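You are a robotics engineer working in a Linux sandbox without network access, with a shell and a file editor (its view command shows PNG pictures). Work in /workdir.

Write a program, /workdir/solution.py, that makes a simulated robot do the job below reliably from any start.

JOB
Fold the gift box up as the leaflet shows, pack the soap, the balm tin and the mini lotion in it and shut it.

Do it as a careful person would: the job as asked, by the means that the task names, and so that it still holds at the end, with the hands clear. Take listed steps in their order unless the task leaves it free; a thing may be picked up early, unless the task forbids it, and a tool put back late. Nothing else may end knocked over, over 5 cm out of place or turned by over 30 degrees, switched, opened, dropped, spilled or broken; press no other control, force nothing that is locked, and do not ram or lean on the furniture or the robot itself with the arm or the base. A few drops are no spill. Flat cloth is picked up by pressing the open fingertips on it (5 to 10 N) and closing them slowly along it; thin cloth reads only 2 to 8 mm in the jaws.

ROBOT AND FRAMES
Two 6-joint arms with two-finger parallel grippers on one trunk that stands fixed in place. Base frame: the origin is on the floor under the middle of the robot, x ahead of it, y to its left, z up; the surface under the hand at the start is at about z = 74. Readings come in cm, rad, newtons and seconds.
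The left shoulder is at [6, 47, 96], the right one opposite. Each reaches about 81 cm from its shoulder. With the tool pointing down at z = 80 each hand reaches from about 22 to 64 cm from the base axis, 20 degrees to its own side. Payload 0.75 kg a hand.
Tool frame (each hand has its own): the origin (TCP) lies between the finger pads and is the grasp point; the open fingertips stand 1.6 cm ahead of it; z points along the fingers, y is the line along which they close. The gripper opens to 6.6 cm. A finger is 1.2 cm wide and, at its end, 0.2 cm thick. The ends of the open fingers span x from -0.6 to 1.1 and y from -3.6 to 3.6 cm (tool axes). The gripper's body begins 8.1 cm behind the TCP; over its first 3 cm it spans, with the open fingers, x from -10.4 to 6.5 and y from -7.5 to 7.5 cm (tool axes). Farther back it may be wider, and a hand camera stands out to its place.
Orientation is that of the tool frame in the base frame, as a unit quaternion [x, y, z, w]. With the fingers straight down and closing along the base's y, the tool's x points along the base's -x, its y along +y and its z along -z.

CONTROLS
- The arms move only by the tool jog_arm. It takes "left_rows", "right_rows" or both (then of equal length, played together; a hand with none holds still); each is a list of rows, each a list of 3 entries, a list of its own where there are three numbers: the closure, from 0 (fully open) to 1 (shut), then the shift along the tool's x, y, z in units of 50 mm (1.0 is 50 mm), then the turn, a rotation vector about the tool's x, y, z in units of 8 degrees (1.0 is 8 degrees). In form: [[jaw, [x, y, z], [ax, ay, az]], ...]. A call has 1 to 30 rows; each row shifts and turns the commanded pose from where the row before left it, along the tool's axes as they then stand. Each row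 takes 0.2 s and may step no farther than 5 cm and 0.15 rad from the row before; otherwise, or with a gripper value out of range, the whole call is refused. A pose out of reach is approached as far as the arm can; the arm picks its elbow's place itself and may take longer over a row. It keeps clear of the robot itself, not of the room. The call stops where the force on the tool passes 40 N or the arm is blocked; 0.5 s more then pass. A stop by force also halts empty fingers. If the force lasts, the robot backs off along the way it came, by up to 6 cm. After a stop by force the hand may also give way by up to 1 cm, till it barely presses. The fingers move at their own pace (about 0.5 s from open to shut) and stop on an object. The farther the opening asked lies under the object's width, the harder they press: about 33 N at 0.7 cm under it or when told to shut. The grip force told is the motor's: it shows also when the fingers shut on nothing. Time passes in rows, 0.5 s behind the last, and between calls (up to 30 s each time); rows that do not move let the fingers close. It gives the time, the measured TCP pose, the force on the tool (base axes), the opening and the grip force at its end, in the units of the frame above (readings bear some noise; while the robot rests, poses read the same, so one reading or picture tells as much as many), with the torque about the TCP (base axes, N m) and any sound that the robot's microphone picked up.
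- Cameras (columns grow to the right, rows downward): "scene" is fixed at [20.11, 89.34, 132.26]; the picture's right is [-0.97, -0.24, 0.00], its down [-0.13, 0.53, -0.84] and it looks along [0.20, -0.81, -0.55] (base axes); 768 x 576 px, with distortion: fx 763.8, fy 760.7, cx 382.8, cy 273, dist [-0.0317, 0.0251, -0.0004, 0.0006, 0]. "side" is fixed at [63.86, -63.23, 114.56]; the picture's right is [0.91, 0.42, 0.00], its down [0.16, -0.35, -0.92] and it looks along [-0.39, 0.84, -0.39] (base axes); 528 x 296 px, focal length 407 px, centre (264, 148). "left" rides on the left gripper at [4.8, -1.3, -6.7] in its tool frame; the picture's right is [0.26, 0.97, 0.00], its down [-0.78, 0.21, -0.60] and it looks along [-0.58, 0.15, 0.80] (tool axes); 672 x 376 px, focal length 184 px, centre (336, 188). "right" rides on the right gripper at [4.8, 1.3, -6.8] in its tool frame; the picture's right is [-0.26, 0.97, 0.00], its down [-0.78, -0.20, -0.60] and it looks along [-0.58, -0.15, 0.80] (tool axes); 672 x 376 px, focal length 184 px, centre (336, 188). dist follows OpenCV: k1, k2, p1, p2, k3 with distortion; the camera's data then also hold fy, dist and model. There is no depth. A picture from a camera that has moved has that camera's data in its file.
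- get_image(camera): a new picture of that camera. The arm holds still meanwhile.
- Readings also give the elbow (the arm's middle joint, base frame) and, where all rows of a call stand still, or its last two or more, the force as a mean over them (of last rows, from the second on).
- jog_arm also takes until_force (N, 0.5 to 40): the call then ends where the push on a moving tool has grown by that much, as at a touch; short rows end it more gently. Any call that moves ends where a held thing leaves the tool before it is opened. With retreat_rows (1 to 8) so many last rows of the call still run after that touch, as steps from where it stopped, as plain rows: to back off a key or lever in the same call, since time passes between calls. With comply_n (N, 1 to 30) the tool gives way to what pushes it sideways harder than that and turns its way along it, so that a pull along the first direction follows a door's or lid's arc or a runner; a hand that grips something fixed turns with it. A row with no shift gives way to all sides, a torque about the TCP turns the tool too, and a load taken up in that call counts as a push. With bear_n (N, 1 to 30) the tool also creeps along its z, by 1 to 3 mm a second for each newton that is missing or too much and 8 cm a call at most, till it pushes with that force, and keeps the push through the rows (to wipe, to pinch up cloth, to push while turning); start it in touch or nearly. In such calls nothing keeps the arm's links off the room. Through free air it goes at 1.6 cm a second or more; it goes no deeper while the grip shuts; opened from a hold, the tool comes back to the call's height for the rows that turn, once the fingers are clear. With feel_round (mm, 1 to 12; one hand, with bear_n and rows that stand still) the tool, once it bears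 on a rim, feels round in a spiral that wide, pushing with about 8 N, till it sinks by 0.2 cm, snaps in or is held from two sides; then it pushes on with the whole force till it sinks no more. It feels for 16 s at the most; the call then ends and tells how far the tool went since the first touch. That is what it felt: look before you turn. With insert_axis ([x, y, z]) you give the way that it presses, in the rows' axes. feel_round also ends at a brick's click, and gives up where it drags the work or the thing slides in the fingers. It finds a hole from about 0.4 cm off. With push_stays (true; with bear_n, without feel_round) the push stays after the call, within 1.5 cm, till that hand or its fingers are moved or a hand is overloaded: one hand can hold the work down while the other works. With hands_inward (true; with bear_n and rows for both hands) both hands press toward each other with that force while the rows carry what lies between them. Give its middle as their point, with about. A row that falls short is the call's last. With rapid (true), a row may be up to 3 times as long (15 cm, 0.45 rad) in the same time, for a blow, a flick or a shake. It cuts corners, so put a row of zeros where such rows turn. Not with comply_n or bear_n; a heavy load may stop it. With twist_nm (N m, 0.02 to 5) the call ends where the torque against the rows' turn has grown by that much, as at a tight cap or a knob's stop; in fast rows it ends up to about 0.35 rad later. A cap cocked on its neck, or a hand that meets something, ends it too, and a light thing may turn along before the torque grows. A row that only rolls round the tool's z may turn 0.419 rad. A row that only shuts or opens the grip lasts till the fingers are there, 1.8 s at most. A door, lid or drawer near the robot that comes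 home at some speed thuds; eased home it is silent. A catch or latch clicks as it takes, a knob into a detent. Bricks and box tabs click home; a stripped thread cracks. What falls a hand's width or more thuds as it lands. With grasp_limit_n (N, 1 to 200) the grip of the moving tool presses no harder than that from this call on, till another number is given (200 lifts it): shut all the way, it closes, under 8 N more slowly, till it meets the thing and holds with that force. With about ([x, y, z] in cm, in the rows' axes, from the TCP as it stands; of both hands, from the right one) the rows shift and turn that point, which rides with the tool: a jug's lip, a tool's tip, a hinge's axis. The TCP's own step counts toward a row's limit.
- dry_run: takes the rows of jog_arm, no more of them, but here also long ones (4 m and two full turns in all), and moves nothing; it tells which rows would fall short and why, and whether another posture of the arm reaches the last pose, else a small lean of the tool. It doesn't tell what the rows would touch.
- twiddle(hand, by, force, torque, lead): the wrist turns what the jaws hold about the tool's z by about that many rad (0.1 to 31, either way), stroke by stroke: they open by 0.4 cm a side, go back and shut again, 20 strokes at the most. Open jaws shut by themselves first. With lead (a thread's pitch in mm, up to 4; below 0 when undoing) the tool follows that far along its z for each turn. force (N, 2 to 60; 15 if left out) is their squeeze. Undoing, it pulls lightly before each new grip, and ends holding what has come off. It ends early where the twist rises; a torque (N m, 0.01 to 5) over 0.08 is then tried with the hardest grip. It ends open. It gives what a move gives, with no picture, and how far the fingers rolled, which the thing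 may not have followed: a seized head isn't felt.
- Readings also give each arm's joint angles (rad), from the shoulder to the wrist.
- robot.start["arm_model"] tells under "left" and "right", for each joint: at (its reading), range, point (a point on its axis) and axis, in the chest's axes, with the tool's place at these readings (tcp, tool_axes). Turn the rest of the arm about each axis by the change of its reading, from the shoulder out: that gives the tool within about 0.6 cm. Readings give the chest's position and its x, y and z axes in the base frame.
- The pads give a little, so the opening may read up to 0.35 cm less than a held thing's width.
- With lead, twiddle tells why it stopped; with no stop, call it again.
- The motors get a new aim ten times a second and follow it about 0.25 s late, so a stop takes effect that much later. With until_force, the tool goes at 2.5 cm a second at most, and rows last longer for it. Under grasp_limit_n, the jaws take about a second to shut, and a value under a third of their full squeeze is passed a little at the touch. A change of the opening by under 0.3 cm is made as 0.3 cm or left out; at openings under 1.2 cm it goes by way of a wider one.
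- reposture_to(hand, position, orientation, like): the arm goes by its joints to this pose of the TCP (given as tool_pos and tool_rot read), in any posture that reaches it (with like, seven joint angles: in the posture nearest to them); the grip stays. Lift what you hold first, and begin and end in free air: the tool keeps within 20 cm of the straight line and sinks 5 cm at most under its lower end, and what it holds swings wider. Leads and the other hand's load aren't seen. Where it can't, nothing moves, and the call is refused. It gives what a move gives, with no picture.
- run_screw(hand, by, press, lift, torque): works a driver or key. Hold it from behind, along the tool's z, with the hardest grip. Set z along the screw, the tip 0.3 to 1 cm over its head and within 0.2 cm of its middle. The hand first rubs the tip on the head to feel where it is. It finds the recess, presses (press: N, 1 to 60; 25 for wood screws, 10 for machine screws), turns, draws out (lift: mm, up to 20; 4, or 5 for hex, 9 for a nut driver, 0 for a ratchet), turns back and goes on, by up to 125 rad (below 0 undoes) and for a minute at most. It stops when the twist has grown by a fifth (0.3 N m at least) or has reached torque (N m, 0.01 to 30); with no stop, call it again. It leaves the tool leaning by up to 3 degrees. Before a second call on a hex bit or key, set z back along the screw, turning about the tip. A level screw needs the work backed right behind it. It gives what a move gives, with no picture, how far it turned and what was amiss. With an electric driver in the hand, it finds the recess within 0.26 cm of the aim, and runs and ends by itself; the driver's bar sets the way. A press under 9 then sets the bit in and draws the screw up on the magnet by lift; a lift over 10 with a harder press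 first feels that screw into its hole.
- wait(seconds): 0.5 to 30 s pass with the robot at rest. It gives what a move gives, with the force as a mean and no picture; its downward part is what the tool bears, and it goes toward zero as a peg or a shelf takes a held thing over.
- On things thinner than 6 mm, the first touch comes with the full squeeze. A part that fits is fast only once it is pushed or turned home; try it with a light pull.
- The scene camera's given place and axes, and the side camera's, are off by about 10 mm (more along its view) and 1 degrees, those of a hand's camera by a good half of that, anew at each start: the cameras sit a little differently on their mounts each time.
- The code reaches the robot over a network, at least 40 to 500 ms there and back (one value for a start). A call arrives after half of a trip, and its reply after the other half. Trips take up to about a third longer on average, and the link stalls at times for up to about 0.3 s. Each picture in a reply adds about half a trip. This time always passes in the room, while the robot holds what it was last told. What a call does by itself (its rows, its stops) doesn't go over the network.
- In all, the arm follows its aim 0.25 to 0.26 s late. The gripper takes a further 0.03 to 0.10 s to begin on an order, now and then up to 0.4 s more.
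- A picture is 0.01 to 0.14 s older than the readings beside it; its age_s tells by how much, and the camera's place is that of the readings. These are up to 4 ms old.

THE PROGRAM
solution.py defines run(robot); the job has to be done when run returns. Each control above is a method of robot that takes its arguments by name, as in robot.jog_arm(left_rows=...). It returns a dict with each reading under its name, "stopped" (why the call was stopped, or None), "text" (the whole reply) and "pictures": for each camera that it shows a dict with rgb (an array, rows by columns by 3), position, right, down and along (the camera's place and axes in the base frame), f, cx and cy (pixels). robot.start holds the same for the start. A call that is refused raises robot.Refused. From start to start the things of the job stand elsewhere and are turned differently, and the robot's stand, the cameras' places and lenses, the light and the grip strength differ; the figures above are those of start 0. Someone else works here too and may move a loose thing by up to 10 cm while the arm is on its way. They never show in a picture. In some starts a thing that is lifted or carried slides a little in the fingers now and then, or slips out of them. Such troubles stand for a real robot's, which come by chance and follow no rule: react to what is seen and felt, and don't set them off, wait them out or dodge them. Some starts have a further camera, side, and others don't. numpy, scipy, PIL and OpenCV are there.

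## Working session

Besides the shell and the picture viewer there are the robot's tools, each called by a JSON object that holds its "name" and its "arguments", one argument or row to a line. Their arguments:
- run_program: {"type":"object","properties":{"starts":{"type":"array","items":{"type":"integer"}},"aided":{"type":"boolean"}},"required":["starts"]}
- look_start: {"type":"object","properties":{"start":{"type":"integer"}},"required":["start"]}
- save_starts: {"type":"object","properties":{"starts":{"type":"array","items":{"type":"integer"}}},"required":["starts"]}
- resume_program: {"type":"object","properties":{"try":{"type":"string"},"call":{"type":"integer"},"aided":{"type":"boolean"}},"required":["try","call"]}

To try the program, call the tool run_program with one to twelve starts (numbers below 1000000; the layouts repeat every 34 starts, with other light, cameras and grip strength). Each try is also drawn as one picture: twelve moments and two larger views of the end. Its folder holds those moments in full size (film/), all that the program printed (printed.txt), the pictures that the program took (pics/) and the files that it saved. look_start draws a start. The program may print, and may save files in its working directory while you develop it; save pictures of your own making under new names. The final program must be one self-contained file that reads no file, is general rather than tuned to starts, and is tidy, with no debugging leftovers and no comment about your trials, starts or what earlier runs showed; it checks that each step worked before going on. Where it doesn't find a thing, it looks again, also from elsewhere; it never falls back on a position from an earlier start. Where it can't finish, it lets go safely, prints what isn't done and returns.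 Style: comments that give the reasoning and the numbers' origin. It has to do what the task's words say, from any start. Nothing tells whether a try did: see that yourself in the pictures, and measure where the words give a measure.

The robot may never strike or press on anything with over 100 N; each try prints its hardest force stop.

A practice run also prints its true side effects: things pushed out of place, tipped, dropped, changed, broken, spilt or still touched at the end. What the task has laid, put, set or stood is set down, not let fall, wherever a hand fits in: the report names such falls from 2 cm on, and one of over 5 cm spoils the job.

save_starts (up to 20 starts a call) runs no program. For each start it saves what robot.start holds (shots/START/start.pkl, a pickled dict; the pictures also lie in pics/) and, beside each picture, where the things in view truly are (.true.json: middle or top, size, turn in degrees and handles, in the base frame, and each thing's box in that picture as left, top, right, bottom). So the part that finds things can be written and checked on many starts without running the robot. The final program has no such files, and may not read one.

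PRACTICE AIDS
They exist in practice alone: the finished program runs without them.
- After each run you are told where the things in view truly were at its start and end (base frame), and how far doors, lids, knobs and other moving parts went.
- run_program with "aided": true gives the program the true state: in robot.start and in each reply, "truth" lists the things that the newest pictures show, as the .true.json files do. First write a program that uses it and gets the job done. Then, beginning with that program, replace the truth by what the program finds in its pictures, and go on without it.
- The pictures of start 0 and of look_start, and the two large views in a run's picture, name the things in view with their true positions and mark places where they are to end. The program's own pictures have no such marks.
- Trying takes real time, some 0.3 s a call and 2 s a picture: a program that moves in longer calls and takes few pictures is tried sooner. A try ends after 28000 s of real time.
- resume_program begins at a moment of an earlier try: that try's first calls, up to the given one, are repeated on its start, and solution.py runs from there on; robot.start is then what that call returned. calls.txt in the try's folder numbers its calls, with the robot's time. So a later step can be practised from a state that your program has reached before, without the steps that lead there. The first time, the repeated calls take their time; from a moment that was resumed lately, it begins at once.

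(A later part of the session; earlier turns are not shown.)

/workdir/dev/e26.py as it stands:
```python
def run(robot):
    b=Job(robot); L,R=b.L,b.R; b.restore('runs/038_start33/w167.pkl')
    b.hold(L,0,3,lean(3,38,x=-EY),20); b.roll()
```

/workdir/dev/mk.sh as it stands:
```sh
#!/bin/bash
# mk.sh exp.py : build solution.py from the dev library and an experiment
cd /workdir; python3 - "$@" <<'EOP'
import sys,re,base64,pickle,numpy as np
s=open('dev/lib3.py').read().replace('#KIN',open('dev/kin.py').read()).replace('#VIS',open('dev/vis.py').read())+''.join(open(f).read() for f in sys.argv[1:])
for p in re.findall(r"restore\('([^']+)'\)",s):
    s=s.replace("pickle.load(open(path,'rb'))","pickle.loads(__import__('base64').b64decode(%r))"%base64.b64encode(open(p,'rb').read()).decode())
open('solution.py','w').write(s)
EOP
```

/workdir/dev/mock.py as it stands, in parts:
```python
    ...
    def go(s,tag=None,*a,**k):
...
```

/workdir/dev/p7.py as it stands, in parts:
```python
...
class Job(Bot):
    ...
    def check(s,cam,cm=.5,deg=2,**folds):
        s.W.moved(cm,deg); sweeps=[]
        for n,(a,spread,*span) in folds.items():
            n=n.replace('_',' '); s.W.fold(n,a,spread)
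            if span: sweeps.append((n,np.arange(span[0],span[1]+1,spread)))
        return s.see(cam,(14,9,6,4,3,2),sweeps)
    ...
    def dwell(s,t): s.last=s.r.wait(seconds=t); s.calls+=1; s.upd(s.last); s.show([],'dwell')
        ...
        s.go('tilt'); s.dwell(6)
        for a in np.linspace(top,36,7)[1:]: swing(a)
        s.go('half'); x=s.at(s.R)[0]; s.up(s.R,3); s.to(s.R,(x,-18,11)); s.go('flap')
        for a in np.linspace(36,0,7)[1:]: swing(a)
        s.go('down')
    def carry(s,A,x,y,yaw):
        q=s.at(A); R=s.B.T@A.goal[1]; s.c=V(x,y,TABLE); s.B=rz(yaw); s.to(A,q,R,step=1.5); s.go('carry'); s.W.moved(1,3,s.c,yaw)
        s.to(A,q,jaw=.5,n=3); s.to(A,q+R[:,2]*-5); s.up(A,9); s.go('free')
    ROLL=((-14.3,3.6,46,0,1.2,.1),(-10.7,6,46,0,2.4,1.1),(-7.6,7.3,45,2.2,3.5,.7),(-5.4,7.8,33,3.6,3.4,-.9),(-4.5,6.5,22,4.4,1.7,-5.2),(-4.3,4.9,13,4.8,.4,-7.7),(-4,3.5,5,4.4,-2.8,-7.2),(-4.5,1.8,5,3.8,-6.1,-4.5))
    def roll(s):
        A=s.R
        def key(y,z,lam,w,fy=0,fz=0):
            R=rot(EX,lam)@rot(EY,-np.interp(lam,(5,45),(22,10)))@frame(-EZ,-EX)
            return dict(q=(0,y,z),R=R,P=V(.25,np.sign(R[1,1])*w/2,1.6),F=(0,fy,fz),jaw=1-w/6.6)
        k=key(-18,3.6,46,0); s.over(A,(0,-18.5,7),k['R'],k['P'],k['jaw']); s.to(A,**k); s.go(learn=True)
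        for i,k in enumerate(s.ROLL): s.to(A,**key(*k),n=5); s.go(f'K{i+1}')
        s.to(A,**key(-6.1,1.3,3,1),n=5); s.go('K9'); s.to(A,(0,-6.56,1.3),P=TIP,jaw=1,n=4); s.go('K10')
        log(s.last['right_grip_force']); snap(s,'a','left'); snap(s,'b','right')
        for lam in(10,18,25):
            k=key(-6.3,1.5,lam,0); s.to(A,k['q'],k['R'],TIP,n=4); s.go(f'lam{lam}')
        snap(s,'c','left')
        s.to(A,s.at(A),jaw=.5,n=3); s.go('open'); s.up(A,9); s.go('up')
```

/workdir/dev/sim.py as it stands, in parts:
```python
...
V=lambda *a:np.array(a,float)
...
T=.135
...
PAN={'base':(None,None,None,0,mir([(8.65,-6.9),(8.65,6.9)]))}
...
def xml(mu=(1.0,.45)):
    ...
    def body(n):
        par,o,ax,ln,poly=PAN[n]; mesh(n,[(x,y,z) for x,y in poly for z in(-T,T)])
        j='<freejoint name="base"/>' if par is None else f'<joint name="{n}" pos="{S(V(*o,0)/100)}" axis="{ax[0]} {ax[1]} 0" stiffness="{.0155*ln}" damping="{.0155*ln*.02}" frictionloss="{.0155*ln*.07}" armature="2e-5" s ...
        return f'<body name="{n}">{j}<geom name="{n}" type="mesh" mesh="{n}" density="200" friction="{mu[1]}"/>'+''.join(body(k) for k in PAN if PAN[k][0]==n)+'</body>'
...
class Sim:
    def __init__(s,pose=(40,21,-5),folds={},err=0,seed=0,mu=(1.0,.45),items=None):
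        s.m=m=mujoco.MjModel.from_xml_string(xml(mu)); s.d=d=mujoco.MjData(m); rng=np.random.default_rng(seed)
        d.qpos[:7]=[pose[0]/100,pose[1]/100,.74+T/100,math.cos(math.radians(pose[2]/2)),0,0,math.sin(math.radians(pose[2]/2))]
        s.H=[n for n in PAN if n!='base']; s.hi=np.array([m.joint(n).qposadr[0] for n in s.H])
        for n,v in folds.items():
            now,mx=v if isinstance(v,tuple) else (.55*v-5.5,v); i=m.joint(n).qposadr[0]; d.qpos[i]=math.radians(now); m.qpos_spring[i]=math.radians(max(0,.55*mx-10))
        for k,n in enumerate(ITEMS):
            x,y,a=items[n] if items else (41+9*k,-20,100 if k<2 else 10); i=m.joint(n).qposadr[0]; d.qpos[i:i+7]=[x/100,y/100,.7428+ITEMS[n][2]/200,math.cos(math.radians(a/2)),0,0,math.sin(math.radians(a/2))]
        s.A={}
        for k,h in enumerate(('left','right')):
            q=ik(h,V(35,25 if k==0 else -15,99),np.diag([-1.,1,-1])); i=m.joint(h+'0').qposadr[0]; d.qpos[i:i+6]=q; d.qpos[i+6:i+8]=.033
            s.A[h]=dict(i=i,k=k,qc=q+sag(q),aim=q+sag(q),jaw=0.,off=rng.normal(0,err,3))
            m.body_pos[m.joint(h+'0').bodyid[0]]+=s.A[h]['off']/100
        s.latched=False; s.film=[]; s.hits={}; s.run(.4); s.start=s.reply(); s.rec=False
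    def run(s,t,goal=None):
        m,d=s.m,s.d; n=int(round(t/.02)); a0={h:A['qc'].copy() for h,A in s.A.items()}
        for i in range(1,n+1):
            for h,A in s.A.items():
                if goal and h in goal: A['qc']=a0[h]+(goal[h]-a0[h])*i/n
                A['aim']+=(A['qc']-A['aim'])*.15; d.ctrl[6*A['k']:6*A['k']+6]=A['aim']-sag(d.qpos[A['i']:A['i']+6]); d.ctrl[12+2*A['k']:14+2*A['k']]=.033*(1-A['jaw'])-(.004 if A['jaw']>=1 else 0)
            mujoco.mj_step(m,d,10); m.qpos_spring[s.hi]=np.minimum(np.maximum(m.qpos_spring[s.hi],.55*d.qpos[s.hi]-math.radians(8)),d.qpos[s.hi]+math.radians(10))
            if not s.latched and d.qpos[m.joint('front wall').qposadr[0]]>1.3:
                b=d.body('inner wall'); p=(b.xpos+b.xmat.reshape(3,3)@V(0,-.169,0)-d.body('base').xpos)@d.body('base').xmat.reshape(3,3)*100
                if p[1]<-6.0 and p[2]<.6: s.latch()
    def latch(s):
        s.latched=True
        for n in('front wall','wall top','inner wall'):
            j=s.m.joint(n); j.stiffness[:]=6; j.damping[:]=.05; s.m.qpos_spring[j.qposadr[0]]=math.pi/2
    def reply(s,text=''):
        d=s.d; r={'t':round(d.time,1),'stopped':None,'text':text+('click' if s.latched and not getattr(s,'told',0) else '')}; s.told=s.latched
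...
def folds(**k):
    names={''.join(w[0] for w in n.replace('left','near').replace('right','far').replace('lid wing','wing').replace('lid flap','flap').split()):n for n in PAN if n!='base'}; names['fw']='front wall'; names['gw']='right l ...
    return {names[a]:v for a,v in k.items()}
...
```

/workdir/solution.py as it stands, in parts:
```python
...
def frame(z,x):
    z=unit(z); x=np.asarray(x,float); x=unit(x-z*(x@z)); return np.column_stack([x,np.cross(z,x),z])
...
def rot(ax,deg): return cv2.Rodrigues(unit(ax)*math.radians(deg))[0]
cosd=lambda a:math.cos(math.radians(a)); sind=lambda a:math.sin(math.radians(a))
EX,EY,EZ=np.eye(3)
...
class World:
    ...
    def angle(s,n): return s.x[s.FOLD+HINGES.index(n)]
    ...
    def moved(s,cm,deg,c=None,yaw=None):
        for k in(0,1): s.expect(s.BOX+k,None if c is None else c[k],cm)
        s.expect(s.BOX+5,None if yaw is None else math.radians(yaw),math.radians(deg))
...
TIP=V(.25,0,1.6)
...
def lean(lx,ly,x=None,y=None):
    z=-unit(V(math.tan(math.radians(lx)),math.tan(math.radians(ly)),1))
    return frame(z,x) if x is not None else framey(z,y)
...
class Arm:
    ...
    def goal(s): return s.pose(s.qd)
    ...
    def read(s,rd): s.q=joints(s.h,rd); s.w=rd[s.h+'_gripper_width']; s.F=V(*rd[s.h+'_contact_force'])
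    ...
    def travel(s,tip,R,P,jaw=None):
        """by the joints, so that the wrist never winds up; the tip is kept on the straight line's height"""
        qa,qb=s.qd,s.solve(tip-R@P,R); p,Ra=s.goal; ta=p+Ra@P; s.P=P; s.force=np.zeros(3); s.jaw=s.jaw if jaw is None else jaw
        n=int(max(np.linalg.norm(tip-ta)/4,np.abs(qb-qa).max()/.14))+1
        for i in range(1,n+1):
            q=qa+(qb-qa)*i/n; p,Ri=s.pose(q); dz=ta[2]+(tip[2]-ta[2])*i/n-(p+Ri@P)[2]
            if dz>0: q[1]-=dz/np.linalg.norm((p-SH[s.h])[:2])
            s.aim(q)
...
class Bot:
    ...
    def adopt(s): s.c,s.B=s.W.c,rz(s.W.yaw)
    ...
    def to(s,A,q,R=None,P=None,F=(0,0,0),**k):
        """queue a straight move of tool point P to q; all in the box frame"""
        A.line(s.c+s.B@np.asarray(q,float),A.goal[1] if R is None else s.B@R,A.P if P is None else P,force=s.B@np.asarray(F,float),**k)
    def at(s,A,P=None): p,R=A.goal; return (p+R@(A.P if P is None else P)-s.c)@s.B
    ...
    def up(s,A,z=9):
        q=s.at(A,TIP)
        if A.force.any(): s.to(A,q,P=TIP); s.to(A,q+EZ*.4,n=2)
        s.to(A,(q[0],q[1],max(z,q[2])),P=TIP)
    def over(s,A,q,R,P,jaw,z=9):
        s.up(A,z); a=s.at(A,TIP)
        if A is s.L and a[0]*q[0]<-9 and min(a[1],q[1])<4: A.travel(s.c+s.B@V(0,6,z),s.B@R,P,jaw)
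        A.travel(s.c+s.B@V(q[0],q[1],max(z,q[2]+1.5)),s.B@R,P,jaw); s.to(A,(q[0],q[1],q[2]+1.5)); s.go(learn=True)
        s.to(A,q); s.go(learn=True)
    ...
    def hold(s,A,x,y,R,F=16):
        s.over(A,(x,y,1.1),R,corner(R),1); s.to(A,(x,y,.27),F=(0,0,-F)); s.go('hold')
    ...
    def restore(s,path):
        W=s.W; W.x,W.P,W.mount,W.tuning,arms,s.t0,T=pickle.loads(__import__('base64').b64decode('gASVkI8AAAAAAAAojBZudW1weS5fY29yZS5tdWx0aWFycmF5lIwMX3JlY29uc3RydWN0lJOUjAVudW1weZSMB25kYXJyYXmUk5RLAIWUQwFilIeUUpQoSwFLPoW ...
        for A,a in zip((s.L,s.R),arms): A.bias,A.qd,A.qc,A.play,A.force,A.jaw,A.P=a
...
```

```bash
cd /workdir; D=$(dev/L); cat $D/log.txt | sed 's/[nf][bf]e=8[3-9] //g' | tail -12; python3 -c "
import cv2,numpy as np
a,b,c=[cv2.imread('$D/'+n+'.png') for n in 'abc']
cv2.imwrite('pics/v.png',np.vstack([cv2.resize(x,None,fx=1.6,fy=1.6,interpolation=cv2.INTER_CUBIC) for x in (a,b)]))"
```

```text
#178 K5 r -0.0,-4.4,6.8 e -0.0,0.1,0.3 F -1,-2,6 w4.4 | 0.3,-0.0,0.7 ffe=97 fs=81 fw=91 iw=12 nfe=99 ns=85 wt=46 
#179 K6 r -0.2,-4.4,4.7 e -0.2,-0.1,-0.2 F -1,-3,7 w4.8 | 0.3,-0.0,0.7 fs=90 fw=84 iw=13 ns=90 wt=93 
#180 K7 r -0.1,-4.5,3.2 e -0.1,-0.5,-0.3 F -2,-4,8 w4.4 | 0.3,-0.0,0.7 ffe=90 fs=90 fw=88 iw=38 nfe=90 ns=90 wt=97 
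#181 K8 r -0.1,-4.9,1.7 e -0.1,-0.4,-0.1 F -0,3,6 w3.8 | 0.3,-0.0,0.7 ffe=90 fs=90 fw=89 iw=61 nfe=90 ns=90 wt=97 
#182 K9 r -0.1,-5.8,1.9 e -0.1,0.3,0.6 F -4,-5,1 w2.0 | 0.3,-0.3,0.7 ffe=90 fs=90 fw=89 iw=63 nfe=90 ns=90 wt=96 
#183 K10 r -0.1,-6.4,1.8 e -0.1,0.2,0.5 F -5,-8,3 w2.0 | 0.3,-0.3,0.7 ffe=90 fs=90 fw=89 iw=64 nfe=90 ns=90 wt=95 
30.4
#186 lam10 r -0.1,-6.6,1.9 e -0.1,-0.3,0.4 F 0,-1,3 w1.4 | 0.3,-0.2,0.7 ffe=90 fs=89 fw=89 iw=93 nfe=90 ns=90 wt=77 
#187 lam18 r -0.1,-6.6,2.0 e -0.1,-0.3,0.5 F -1,-1,6 w1.4 | 0.3,-0.2,0.7 ffe=90 fs=89 fw=89 iw=106 nfe=90 ns=90 wt=66 
#188 lam25 r -0.1,-6.5,2.1 e -0.1,-0.2,0.6 F -2,-3,5 w1.8 | 0.3,-0.2,0.7 ffe=90 fs=89 fw=89 iw=106 nfe=90 ns=90 wt=60 
#190 open r 0.0,-6.2,2.1 e 0.0,0.1,0.6 F 1,3,-0 w3.3 | 0.3,-0.2,0.7 ffe=90 fs=89 fw=86 iw=77 ns=89 wt=66 
#191 up r -0.0,-6.5,9.0 e -0.0,-0.2,-0.0 F -0,0,-2 w3.3 | 0.3,-0.2,-0.3 ffe=90 fs=85 fw=50 iw=58 ns=88 wt=54 
```

View /workdir/pics/v.png

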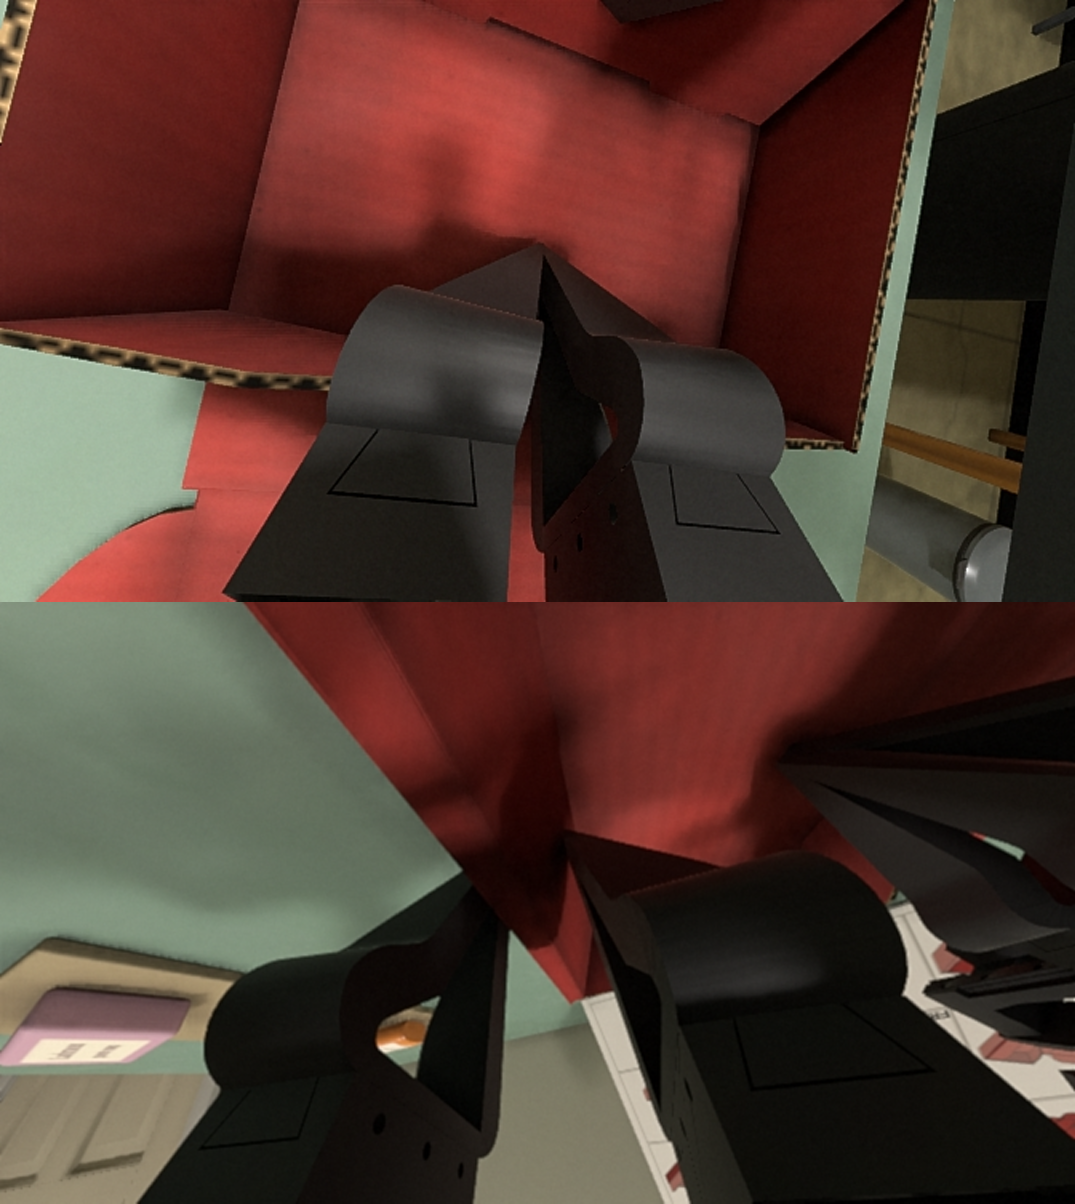

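```bash
cd /workdir; python3 - <<'E'
s=open('dev/p7.py').read()
a=s.index("        s.to(A,**key(-6.1,1.3,3,1)"); b=s.index("        s.to(A,s.at(A),jaw=.5,n=3); s.go('open')")
s=s[:a]+'''        s.to(A,**key(-5,1.7,-5,2.4,-6,-2),n=5); s.go('K9'); s.to(A,(0,-6.1,1.7),P=TIP,jaw=1,n=4); s.go('K10')
        for lam in(2,8,13,4,-5,2,8,0,-5):
            k=key(-6.56+max(0,A.w-.95)/2,1.7,lam,0); s.to(A,k['q'],k['R'],TIP,n=4); s.go(f'lam{lam}')
'''+s[b:]
s=s.replace("np.interp(lam,(5,45),(22,10))","np.interp(lam,(10,45),(27,10))").replace("(-4.5,1.8,5,3.8,-6.1,-4.5)","(-4.4,1.8,0,3.6,-6.1,-4.5)").replace("(-7.6,7.3,45,2.2,3.5,.7),(-5.4,7.8,33,3.6,3.4,-.9),(-4.5,6.5,22,4.4,1.7,-5.2)","(-8,7.6,45,2.2,3.5,.7),(-5.9,8,33,3.6,3,-2),(-4.7,6.6,22,4.4,1.2,-5.6)")
open('dev/p7.py','w').write(s)
E
dev/mk.sh dev/p7.py dev/e26.py; sed "s/b.hold(L,0,3/b.W.moved(1,1,V(39,12),0); b.adopt(); b.hold(L,0,3/" -i solution.py; python3 dev/mock.py 33; rm -f w*.pkl;  dev/mk.sh dev/p7.py dev/e26.py
```

```text
33 176 K4 {'rq4': 1.8}
33 180 K8 {'gg': 1.5} 4/5 [-2.  1. 12.]
33 181 K9 {'rext': 1.3, 'gg': 0.4} 4/5 [-2.  2. 11.]
33 182 K10 {'rext': 1.2, 'gg': 0.3} 3/4 [-2.  2. 11.]
33 183 lam2 {'rext': 1.8, 'gg': 0.8} 0/4 [-2.  2. 11.]
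33 187 lam-5 {'rext': 1.6, 'gg': 0.8} 3/4 [-2.  2. 11.]
33 188 lam2 {'gg': 1.1} 0/4 [-2.  2. 11.]
33 190 lam0 {'gg': 1.8} 3/4 [-2.  1. 12.]
33 191 lam-5 {'rext': 1.6, 'gg': 0.8} 3/4 [-2.  2. 11.]
33 192 open {'rext': 1.6, 'gg': 0.8} 0/3 [-2.  2. 11.]
33 193 up {'rext': 1.3}
```

```bash
cd /workdir; sed -i 's/b.hold(L,0,3,/b.hold(L,0,4.3,/' dev/e26.py; dev/mk.sh dev/p7.py dev/e26.py
```

```text
(no output)
```

{"name": "resume_program", "arguments": {
  "try": "runs/038_start33",
  "call": 167,
  "aided": true
}}

```text
start 33: the program ran to its end; ended at 385 s after 27 calls; force stops 0; side effects: gift is still touched; picture: runs/040_start33/film.png
truly, at the start (base frame, cm): gift box middle [36.6, 10.9, 74.1], turned -13.0 degrees; soap middle [41.5, -20.7, 75.9], turned 107.0 degrees; gift box inside top [36.7, 11.1, 74.3], turned -13.0 degrees; balm tin middle [50.0, -18.1, 75.8], turned 91.0 degrees; mini lotion middle [58.8, -17.5, 75.9], turned -174.0 degrees; gift box front wall middle [34.5, 1.8, 74.1], turned to -0.0 degrees (shut 90.0, open 0.0); gift box left side middle [25.9, 13.5, 74.1], turned to 0.0 degrees (shut 90.0, open 0.0); gift box wall top middle [33.8, -0.8, 74.1], turned to -0.0 degrees (shut 90.0, open 0.0); gift box back wall middle [38.8, 20.0, 74.1], turned to -0.0 degrees (shut 90.0, open 0.0); gift box left front ear middle [23.7, 4.2, 74.1], turned to -0.0 degrees (shut 90.0, open 0.0); gift box inner wall middle [33.2, -3.5, 74.1], turned to 0.0 degrees (shut 90.0, open 0.0); gift box left back ear middle [28.0, 22.5, 74.1], turned to 0.0 degrees (shut 90.0, open 0.0); gift box right side middle [47.4, 8.4, 74.1], turned to 0.0 degrees (shut 90.0, open 0.0); gift box right front ear middle [45.2, -0.9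, 74.1], turned to -0.0 degrees (shut 90.0, open 0.0); gift box right back ear middle [49.5, 17.4, 74.1], turned to 0.0 degrees (shut 90.0, open 0.0); gift box lid middle [40.8, 28.5, 74.1], turned to -0.0 degrees (shut 90.0, open 0.0)
truly, at the end (base frame, cm): gift box middle [39.0, 11.7, 74.1], turned -1.0 degrees; soap middle [41.5, -20.7, 75.9], turned 107.0 degrees; gift box inside top [39.0, 11.9, 74.3], turned -1.0 degrees; balm tin middle [50.0, -18.1, 75.8], turned 91.0 degrees; mini lotion middle [58.8, -17.5, 75.9], turned -174.0 degrees; gift box back wall middle [39.1, 21.0, 74.2], turned to 0.3 degrees (shut 90.0, open 0.0); gift box wall top middle [38.9, 5.1, 79.0], turned to 79.4 degrees (shut 90.0, open 0.0); gift box left back ear middle [33.1, 18.6, 76.6], turned to 86.1 degrees (shut 90.0, open 0.0); gift box right back ear middle [45.1, 18.4, 76.6], turned to 86.4 degrees (shut 90.0, open 0.0); gift box inner wall middle [38.9, 5.5, 76.7], turned to 99.6 degrees (shut 90.0, open 0.0); gift box front wall middle [38.9, 4.8, 76.6], turned to 89.5 degrees (shut 90.0, open 0.0); gift box left front ear middle [33.2, 5.2, 76.6], turned to 89.6 degrees (shut 90.0, open 0.0); gift box left side middle [30.3, 11.8, 76.6], turned to 89.6 degrees (shut 90.0, open 0.0); gift box right side middle [47.7, 11.6, 76.6], turned to 88.9 degrees (shut 90.0, open 0.0); gift box right front ear middle [44.7, 5.1, 76.6], turned to 89.6 degrees (shut 90.0, open 0.0); gift box lid middle [39.2, 29.8, 74.2], turned to -0.3 degrees (shut 90.0, open 0.0)
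truly, parts that move: gift box front wall turns from 90 (shut) to 0 (open) degrees: -0 at the start, -0 to 91.2 on the way, 89.5 at the end; gift box left side turns from 90 (shut) to 0 (open) degrees: 0 at the start, 0 to 90.1 on the way, 89.6 at the end; gift box wall top turns from 90 (shut) to 0 (open) degrees: -0 at the start, -0 to 97.4 on the way, 79.4 at the end; gift box back wall turns from 90 (shut) to 0 (open) degrees: -0 at the start, -0 to 0.5 on the way, 0.3 at the end; gift box left front ear turns from 90 (shut) to 0 (open) degrees: -0 at the start, -0 to 102.3 on the way, 89.6 at the end; gift box inner wall turns from 90 (shut) to 0 (open) degrees: 0 at the start, 0 to 113.4 on the way, 99.6 at the end; gift box left back ear turns from 90 (shut) to 0 (open) degrees: 0 at the start, 0 to 86.1 on the way, 86.1 at the end; gift box right side turns from 90 (shut) to 0 (open) degrees: 0 at the start, 0 to 90.1 on the way, 88.9 at the end
```

```bash
cd /workdir; D=$(dev/L); cat $D/log.txt | sed 's/[nf][bf]e=\(8[3-9]\|90\) //g' | tail -19
```

```text
#176 K3 r -0.3,-7.8,7.8 e -0.3,0.2,0.2 F -2,-4,1 w2.2 | 0.3,-0.0,0.7 fs=81 fw=84 iw=3 ns=86 wt=4 
#177 K4 r -0.2,-6.1,7.8 e -0.2,-0.2,-0.2 F -4,-8,3 w3.6 | 0.3,-0.0,0.7 ffe=94 fs=81 fw=91 iw=10 nfe=98 ns=85 wt=13 
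#178 K5 r -0.1,-4.7,6.9 e -0.1,-0.0,0.3 F -1,-3,7 w4.4 | 0.3,-0.0,0.7 ffe=97 fs=81 fw=91 iw=12 nfe=102 ns=85 wt=42 
#179 K6 r -0.1,-4.5,4.7 e -0.1,-0.2,-0.2 F -2,-3,7 w4.8 | 0.3,-0.0,0.7 fs=90 fw=86 iw=13 ns=90 wt=94 
#180 K7 r 0.1,-4.4,3.3 e 0.1,-0.4,-0.2 F -3,-3,8 w4.4 | 0.3,-0.0,0.7 fs=90 fw=88 iw=37 ns=90 wt=97 
#181 K8 r 0.2,-5.0,1.7 e 0.2,-0.6,-0.1 F -4,-3,6 w3.7 | 0.4,-0.1,0.7 fs=90 fw=89 iw=62 ns=90 wt=97 
#182 K9 r 0.1,-5.2,1.8 e 0.1,-0.2,0.1 F -2,1,1 w2.5 | 0.3,-0.2,-0.3 fs=90 fw=89 iw=62 ns=90 wt=97 
#183 K10 r 0.2,-6.5,2.0 e 0.2,-0.4,0.3 F -6,-15,4 w1.7 | 0.4,-0.2,0.7 ffe=92 fs=89 fw=91 iw=90 nfe=92 ns=90 wt=76 
#184 lam2 r 0.2,-6.8,2.0 e 0.2,-0.6,0.3 F -1,1,4 w0.8 | 0.4,-0.2,0.7 fs=89 fw=90 iw=111 ns=90 wt=69 
#185 lam8 r 0.3,-6.7,2.1 e 0.3,-0.1,0.4 F 4,6,1 w1.0 | 0.4,-0.2,0.7 fs=89 fw=90 iw=112 ns=90 wt=68 
#186 lam13 r 0.3,-6.7,2.1 e 0.3,-0.1,0.4 F 3,5,1 w1.2 | 0.4,-0.2,0.7 fs=89 fw=90 iw=113 ns=90 wt=63 
#187 lam4 r 0.2,-6.9,2.0 e 0.2,-0.4,0.3 F -3,-8,2 w0.9 | 0.4,-0.2,0.7 fs=89 fw=90 iw=103 ns=90 wt=77 
#188 lam-5 r 0.3,-6.9,1.9 e 0.3,-0.3,0.2 F -5,-10,1 w0.9 | 0.4,-0.2,0.7 fs=89 fw=90 iw=99 ns=90 wt=81 ['heard: click, click']
#189 lam2 r 0.2,-6.9,1.9 e 0.2,-0.3,0.2 F 4,5,-0 w0.8 | 0.4,-0.2,0.7 fs=89 fw=90 iw=102 ns=90 wt=79 
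#190 lam8 r 0.2,-6.9,1.9 e 0.2,-0.3,0.2 F 5,8,-1 w1.0 | 0.4,-0.2,-0.3 fs=89 fw=90 iw=103 ns=90 wt=77 
#191 lam0 r 0.2,-6.9,1.9 e 0.2,-0.4,0.2 F -3,-8,1 w0.8 | 0.4,-0.3,-0.3 fs=89 fw=90 iw=102 ns=90 wt=78 
#192 lam-5 r 0.2,-6.9,1.9 e 0.2,-0.4,0.2 F -3,-9,1 w0.9 | 0.4,-0.3,-0.3 fs=89 fw=90 iw=101 ns=90 wt=80 
#193 open r 0.2,-6.8,2.0 e 0.2,-0.3,0.3 F 1,4,0 w3.3 | 0.4,-0.3,-0.3 fs=89 fw=90 iw=100 ns=90 wt=79 
#194 up r -0.1,-6.7,8.9 e -0.1,-0.1,-0.1 F 1,1,-2 w3.3 | 0.4,-0.3,-0.3 fs=89 fw=90 iw=100 ns=90 wt=79 
```

```bash
cd /workdir
python3 - <<'E'
s=open('dev/sim.py').read()
import re
s=s.replace("m.qpos_spring[s.hi]=np.minimum(np.maximum(m.qpos_spring[s.hi],.55*d.qpos[s.hi]-math.radians(8)),d.qpos[s.hi]+math.radians(10))","s.crease()")
s=s.replace("    def latch(s):","""    def crease(s):
        m,d=s.m,s.d; th=d.qpos[s.hi]; e=.21; p=np.minimum(np.maximum(m.qpos_spring[s.hi],np.minimum((th-e)/1.58,th-e)),th+e); k=s.My/np.where(th>p,e+.58*np.maximum(p,0),e)
        m.qpos_spring[s.hi[s.live]]=p[s.live]; m.jnt_stiffness[s.hj[s.live]]=k[s.live]
    def latch(s):""")
s=s.replace("        s.latched=True\n        for n in('front wall','wall top','inner wall'):\n","        s.latched=True\n        for n in('front wall','wall top','inner wall'):\n            s.live[s.H.index(n)]=False\n")
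s=s.replace("        for n,v in folds.items():\n            now,mx=v if isinstance(v,tuple) else (.55*v-5.5,v); i=m.joint(n).qposadr[0]; d.qpos[i]=math.radians(now); m.qpos_spring[i]=math.radians(max(0,.55*mx-10))",
"        s.hj=np.array([m.joint(n).id for n in s.H]); s.My=np.array([.012*PAN[n][3] for n in s.H]); s.live=np.ones(len(s.H),bool)\n        for n,v in folds.items(): i=m.joint(n).qposadr[0]; d.qpos[i]=m.qpos_spring[i]=math.radians(v)")
s=s.replace("s.latched=False; s.film","s.latched=False\n        if folds.get('inner wall',0)>=90: s.latch()\n        s.film").replace('frictionloss="{.0155*ln*.07}"','frictionloss="{.0155*ln*.035}"').replace('damping="{.0155*ln*.02}"','damping="{.0155*ln*.04}"').replace("if par is None else f'<joint name=\"{n}\" pos","if par is None else f'<joint name=\"{n}\" pos").replace('armature="2e-5"','armature="1e-4"')
open('dev/sim.py','w').write(s)
s=open('dev/p7.py').read()
a=s.index("        s.to(A,**key(-5,1.7,-5,2.4,-6,-2)")
s=s[:a]+'''        s.to(A,**key(-5,1.7,-5,2.4,-6,-2),n=5); s.to(A,(0,-6.1,1.7),P=TIP,jaw=1,n=4); s.go('K10'); clicks=0
        for lam,fz in((5,0),(-5,-12),(13,0),(-5,-12),(13,0),(-6,-18)):
            k=key(-6.56+max(0,A.w-.95)/2,1.8,lam,0); s.to(A,k['q'],k['R'],TIP,F=EZ*fz,n=5); s.go(f'lam{lam}'); clicks+=s.last['text'].count('click')
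            if clicks>=2: break
        s.to(A,s.at(A),key(0,0,3,0)['R'],n=3); s.go('level')
    def lid_up(s,tilt=20):
        A=s.R; q=s.at(A); R=s.B.T@A.goal[1]; o=V(0,-7.03,0); back=V(0,6.9,.135); L=s.L; H=lean(0,45,x=EY)
        def pose(t,b,r=19,**k):
            Q=rot(EX,t); s.to(A,o+Q@(q-o),Q@R,**k); return o+Q@(back+rot(EX,b)@V(0,r,-.14)-o)
        s.up(L,9); L.travel(s.c+s.B@V(0,30,14),s.B@H,TIP,1); s.go(learn=True)
        s.to(L,(0,32,8)); pose(tilt,0); s.go('tilted'); s.to(L,(0,25,8)); s.go('under')
        for t,b in((tilt,5),(tilt,15),(tilt,25),(15,40),(8,57),(0,75),(0,87),(0,99)): s.to(L,pose(t,b,n=3),n=3,F=rot(EX,t+b)@EZ)
        s.go('up'); s.dwell(8)
        for b in range(90,39,-10): s.to(L,pose(0,b,n=2),n=2)
        s.to(L,(0,26,16)); s.to(L,(0,26,24)); s.go('rest')
    def lid(s):
        b,a=s.W.angle('back wall'),s.W.angle('lid'); Q=rot(EX,a+b); return V(0,6.9,.135)+rot(EX,b)@EY*4.81,Q@EY,Q@EZ
    def wing(s,sg,top=150,t=15,k=24,blk=1):
        A=s.L; H,u,n=s.lid(); o=H+u*9.3+sg*EX*8.17
        def pose(a): d=sg*EX*cosd(a)+n*sind(a); return o+d*2.8,frame(-u*cosd(k)-d*sind(k),-blk*d)
        q,R=pose(0); s.over(A,q-R[:,2]*4.5,R,TIP,.4,z=21); s.to(A,q); s.go(learn=True); s.to(A,q,jaw=1,n=3); s.go('grip')
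        for a in np.linspace(0,top,24): s.to(A,*pose(a),n=1)
        s.go('turn'); s.dwell(t)
        for a in np.linspace(top,90,10)[1:]: s.to(A,*pose(a),n=1)
        q,R=pose(90); s.to(A,q,jaw=.65,n=3); s.to(A,q-R[:,2]*5); s.up(A,21); s.go('rest')
    def flap(s,top=115,t=3,blk=1):
        A=s.L; H,u,n=s.lid(); o=H+u*12.79
        def pose(a): d=u*cosd(a)+n*sind(a); return o+d*2.2,frame(-d,-blk*EX)
        q,R=pose(0); s.over(A,q-R[:,2]*3.5,R,TIP,.4,z=21); s.to(A,q); s.go(learn=True); s.to(A,q,jaw=1,n=3); s.go('grip')
        for a in np.linspace(0,top,24): s.to(A,*pose(a),n=1)
        s.go('turn'); s.dwell(t); rest=(top-12)/1.55
        for a in np.linspace(top,rest,10)[1:]: s.to(A,*pose(a),n=1)
        q,R=pose(rest); s.to(A,q,jaw=.65,n=3); s.to(A,q-R[:,2]*4); s.up(A,21); s.go('rest')
'''
open('dev/p7.py','w').write(s)
E
cat > dev/e26.py <<'E'
def run(robot):
    b=Job(robot); L,R=b.L,b.R; b.restore('runs/038_start33/w167.pkl')
    b.hold(L,0,4.3,lean(3,38,x=-EY),20); b.roll(); b.up(L,12); b.go()
    b.check('left',front_wall=(90,1),wall_top=(80,2),inner_wall=(100,2),near_side=(90,1),far_side=(90,1),near_front_ear=(90,1),far_front_ear=(90,1))
    b.lid_up(); b.check('left',back_wall=(50,6),lid=(0,3))
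    b.wing(1); b.check('left',back_wall=(50,4),far_wing=(88,8)); b.wing(-1); b.check('left',back_wall=(50,4),near_wing=(88,8)); b.flap(); b.check('left',back_wall=(50,4),flap=(66,8))
E
cat > dev/mk2.sh <<'E'
#!/bin/bash
# mk2.sh lib exp x y yaw : mock with the box put there
cd /workdir; dev/mk.sh $1 $2; sed -i "s/\(b.restore('[^']*')\)/\1; b.W.moved(1,1,V($3,$4),$5); b.adopt()/" solution.py; python3 dev/mock.py 33 $6; rm -f w*.pkl; dev/mk.sh $1 $2
E
chmod +x dev/mk2.sh; dev/mk2.sh dev/p7.py dev/e26.py 39 12 0
```

```text
33 176 K4 {'rq4': 1.8}
33 181 K10 {'rext': 1.2, 'gg': 1.6} 8/9 [-2.  2. 11.]
33 182 lam5 {'rext': 1.9}
33 183 lam-5 {'rext': 1.6}
33 185 lam-5 {'rext': 1.6}
33 187 lam-6 {'rext': 1.3, 'gg': 1.9, 'rq1': 0.2} 4/5 [-2.  2. 11.]
33 196 None {'lq4': 1.9}
33 203 None {'lq35': -0.0}
33 209 turn {'lq4': 1.1, 'lq35': 1.8}
33 216 turn {'lq4': 0.7, 'gg': 0.1} 23/24 [-1. -7. 19.]
33 218 rest {'lq4': 1.1, 'gg': 0.1} 0/15 [ 4. -7. 19.]
```

```bash
cd /workdir; ls; ls dev; wc -l dev/lib3.py dev/p7.py dev/vis.py dev/kin.py
```

```text
run32: rest 85 seen after 143 max; run33: dwell does NOT raise set (checking why)
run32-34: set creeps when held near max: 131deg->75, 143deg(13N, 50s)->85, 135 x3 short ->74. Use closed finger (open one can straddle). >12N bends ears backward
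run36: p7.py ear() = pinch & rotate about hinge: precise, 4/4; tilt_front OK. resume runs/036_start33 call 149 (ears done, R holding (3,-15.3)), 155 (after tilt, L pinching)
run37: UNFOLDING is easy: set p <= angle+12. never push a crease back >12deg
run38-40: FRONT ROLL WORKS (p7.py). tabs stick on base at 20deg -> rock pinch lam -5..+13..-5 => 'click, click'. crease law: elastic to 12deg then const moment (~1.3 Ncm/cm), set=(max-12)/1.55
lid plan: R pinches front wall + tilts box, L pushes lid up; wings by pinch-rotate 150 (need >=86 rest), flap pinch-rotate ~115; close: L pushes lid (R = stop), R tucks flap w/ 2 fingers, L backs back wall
dev
pics
runs
shots
solution.py
start0
L
a4.py
a5.py
a6.py
a7.py
a8.py
cal1.py
cal2.py
camfit.py
e1.py
e10.py
e11.py
e12.py
e13.py
e14.py
e15.py
e16.py
e17.py
e18.py
e19.py
e2.py
e20.py
e21.py
e22.py
e23.py
e24.py
e25.py
e26.py
e3.py
e4.py
e5.py
e6.py
e7.py
e8.py
e9.py
geom.py
geom2.py
grid.py
kin.py
leaf.py
lib0.py
lib1.py
lib2.py
lib3.py
maps.py
mini.py
mk.sh
mk2.sh
mock.py
opt.py
p2.py
p3.py
p4.py
p5.py
p6.py
p7.py
prim.py
sim.py
t
vis.py
  152 dev/lib3.py
  128 dev/p7.py
  162 dev/vis.py
   27 dev/kin.py
  469 total
```

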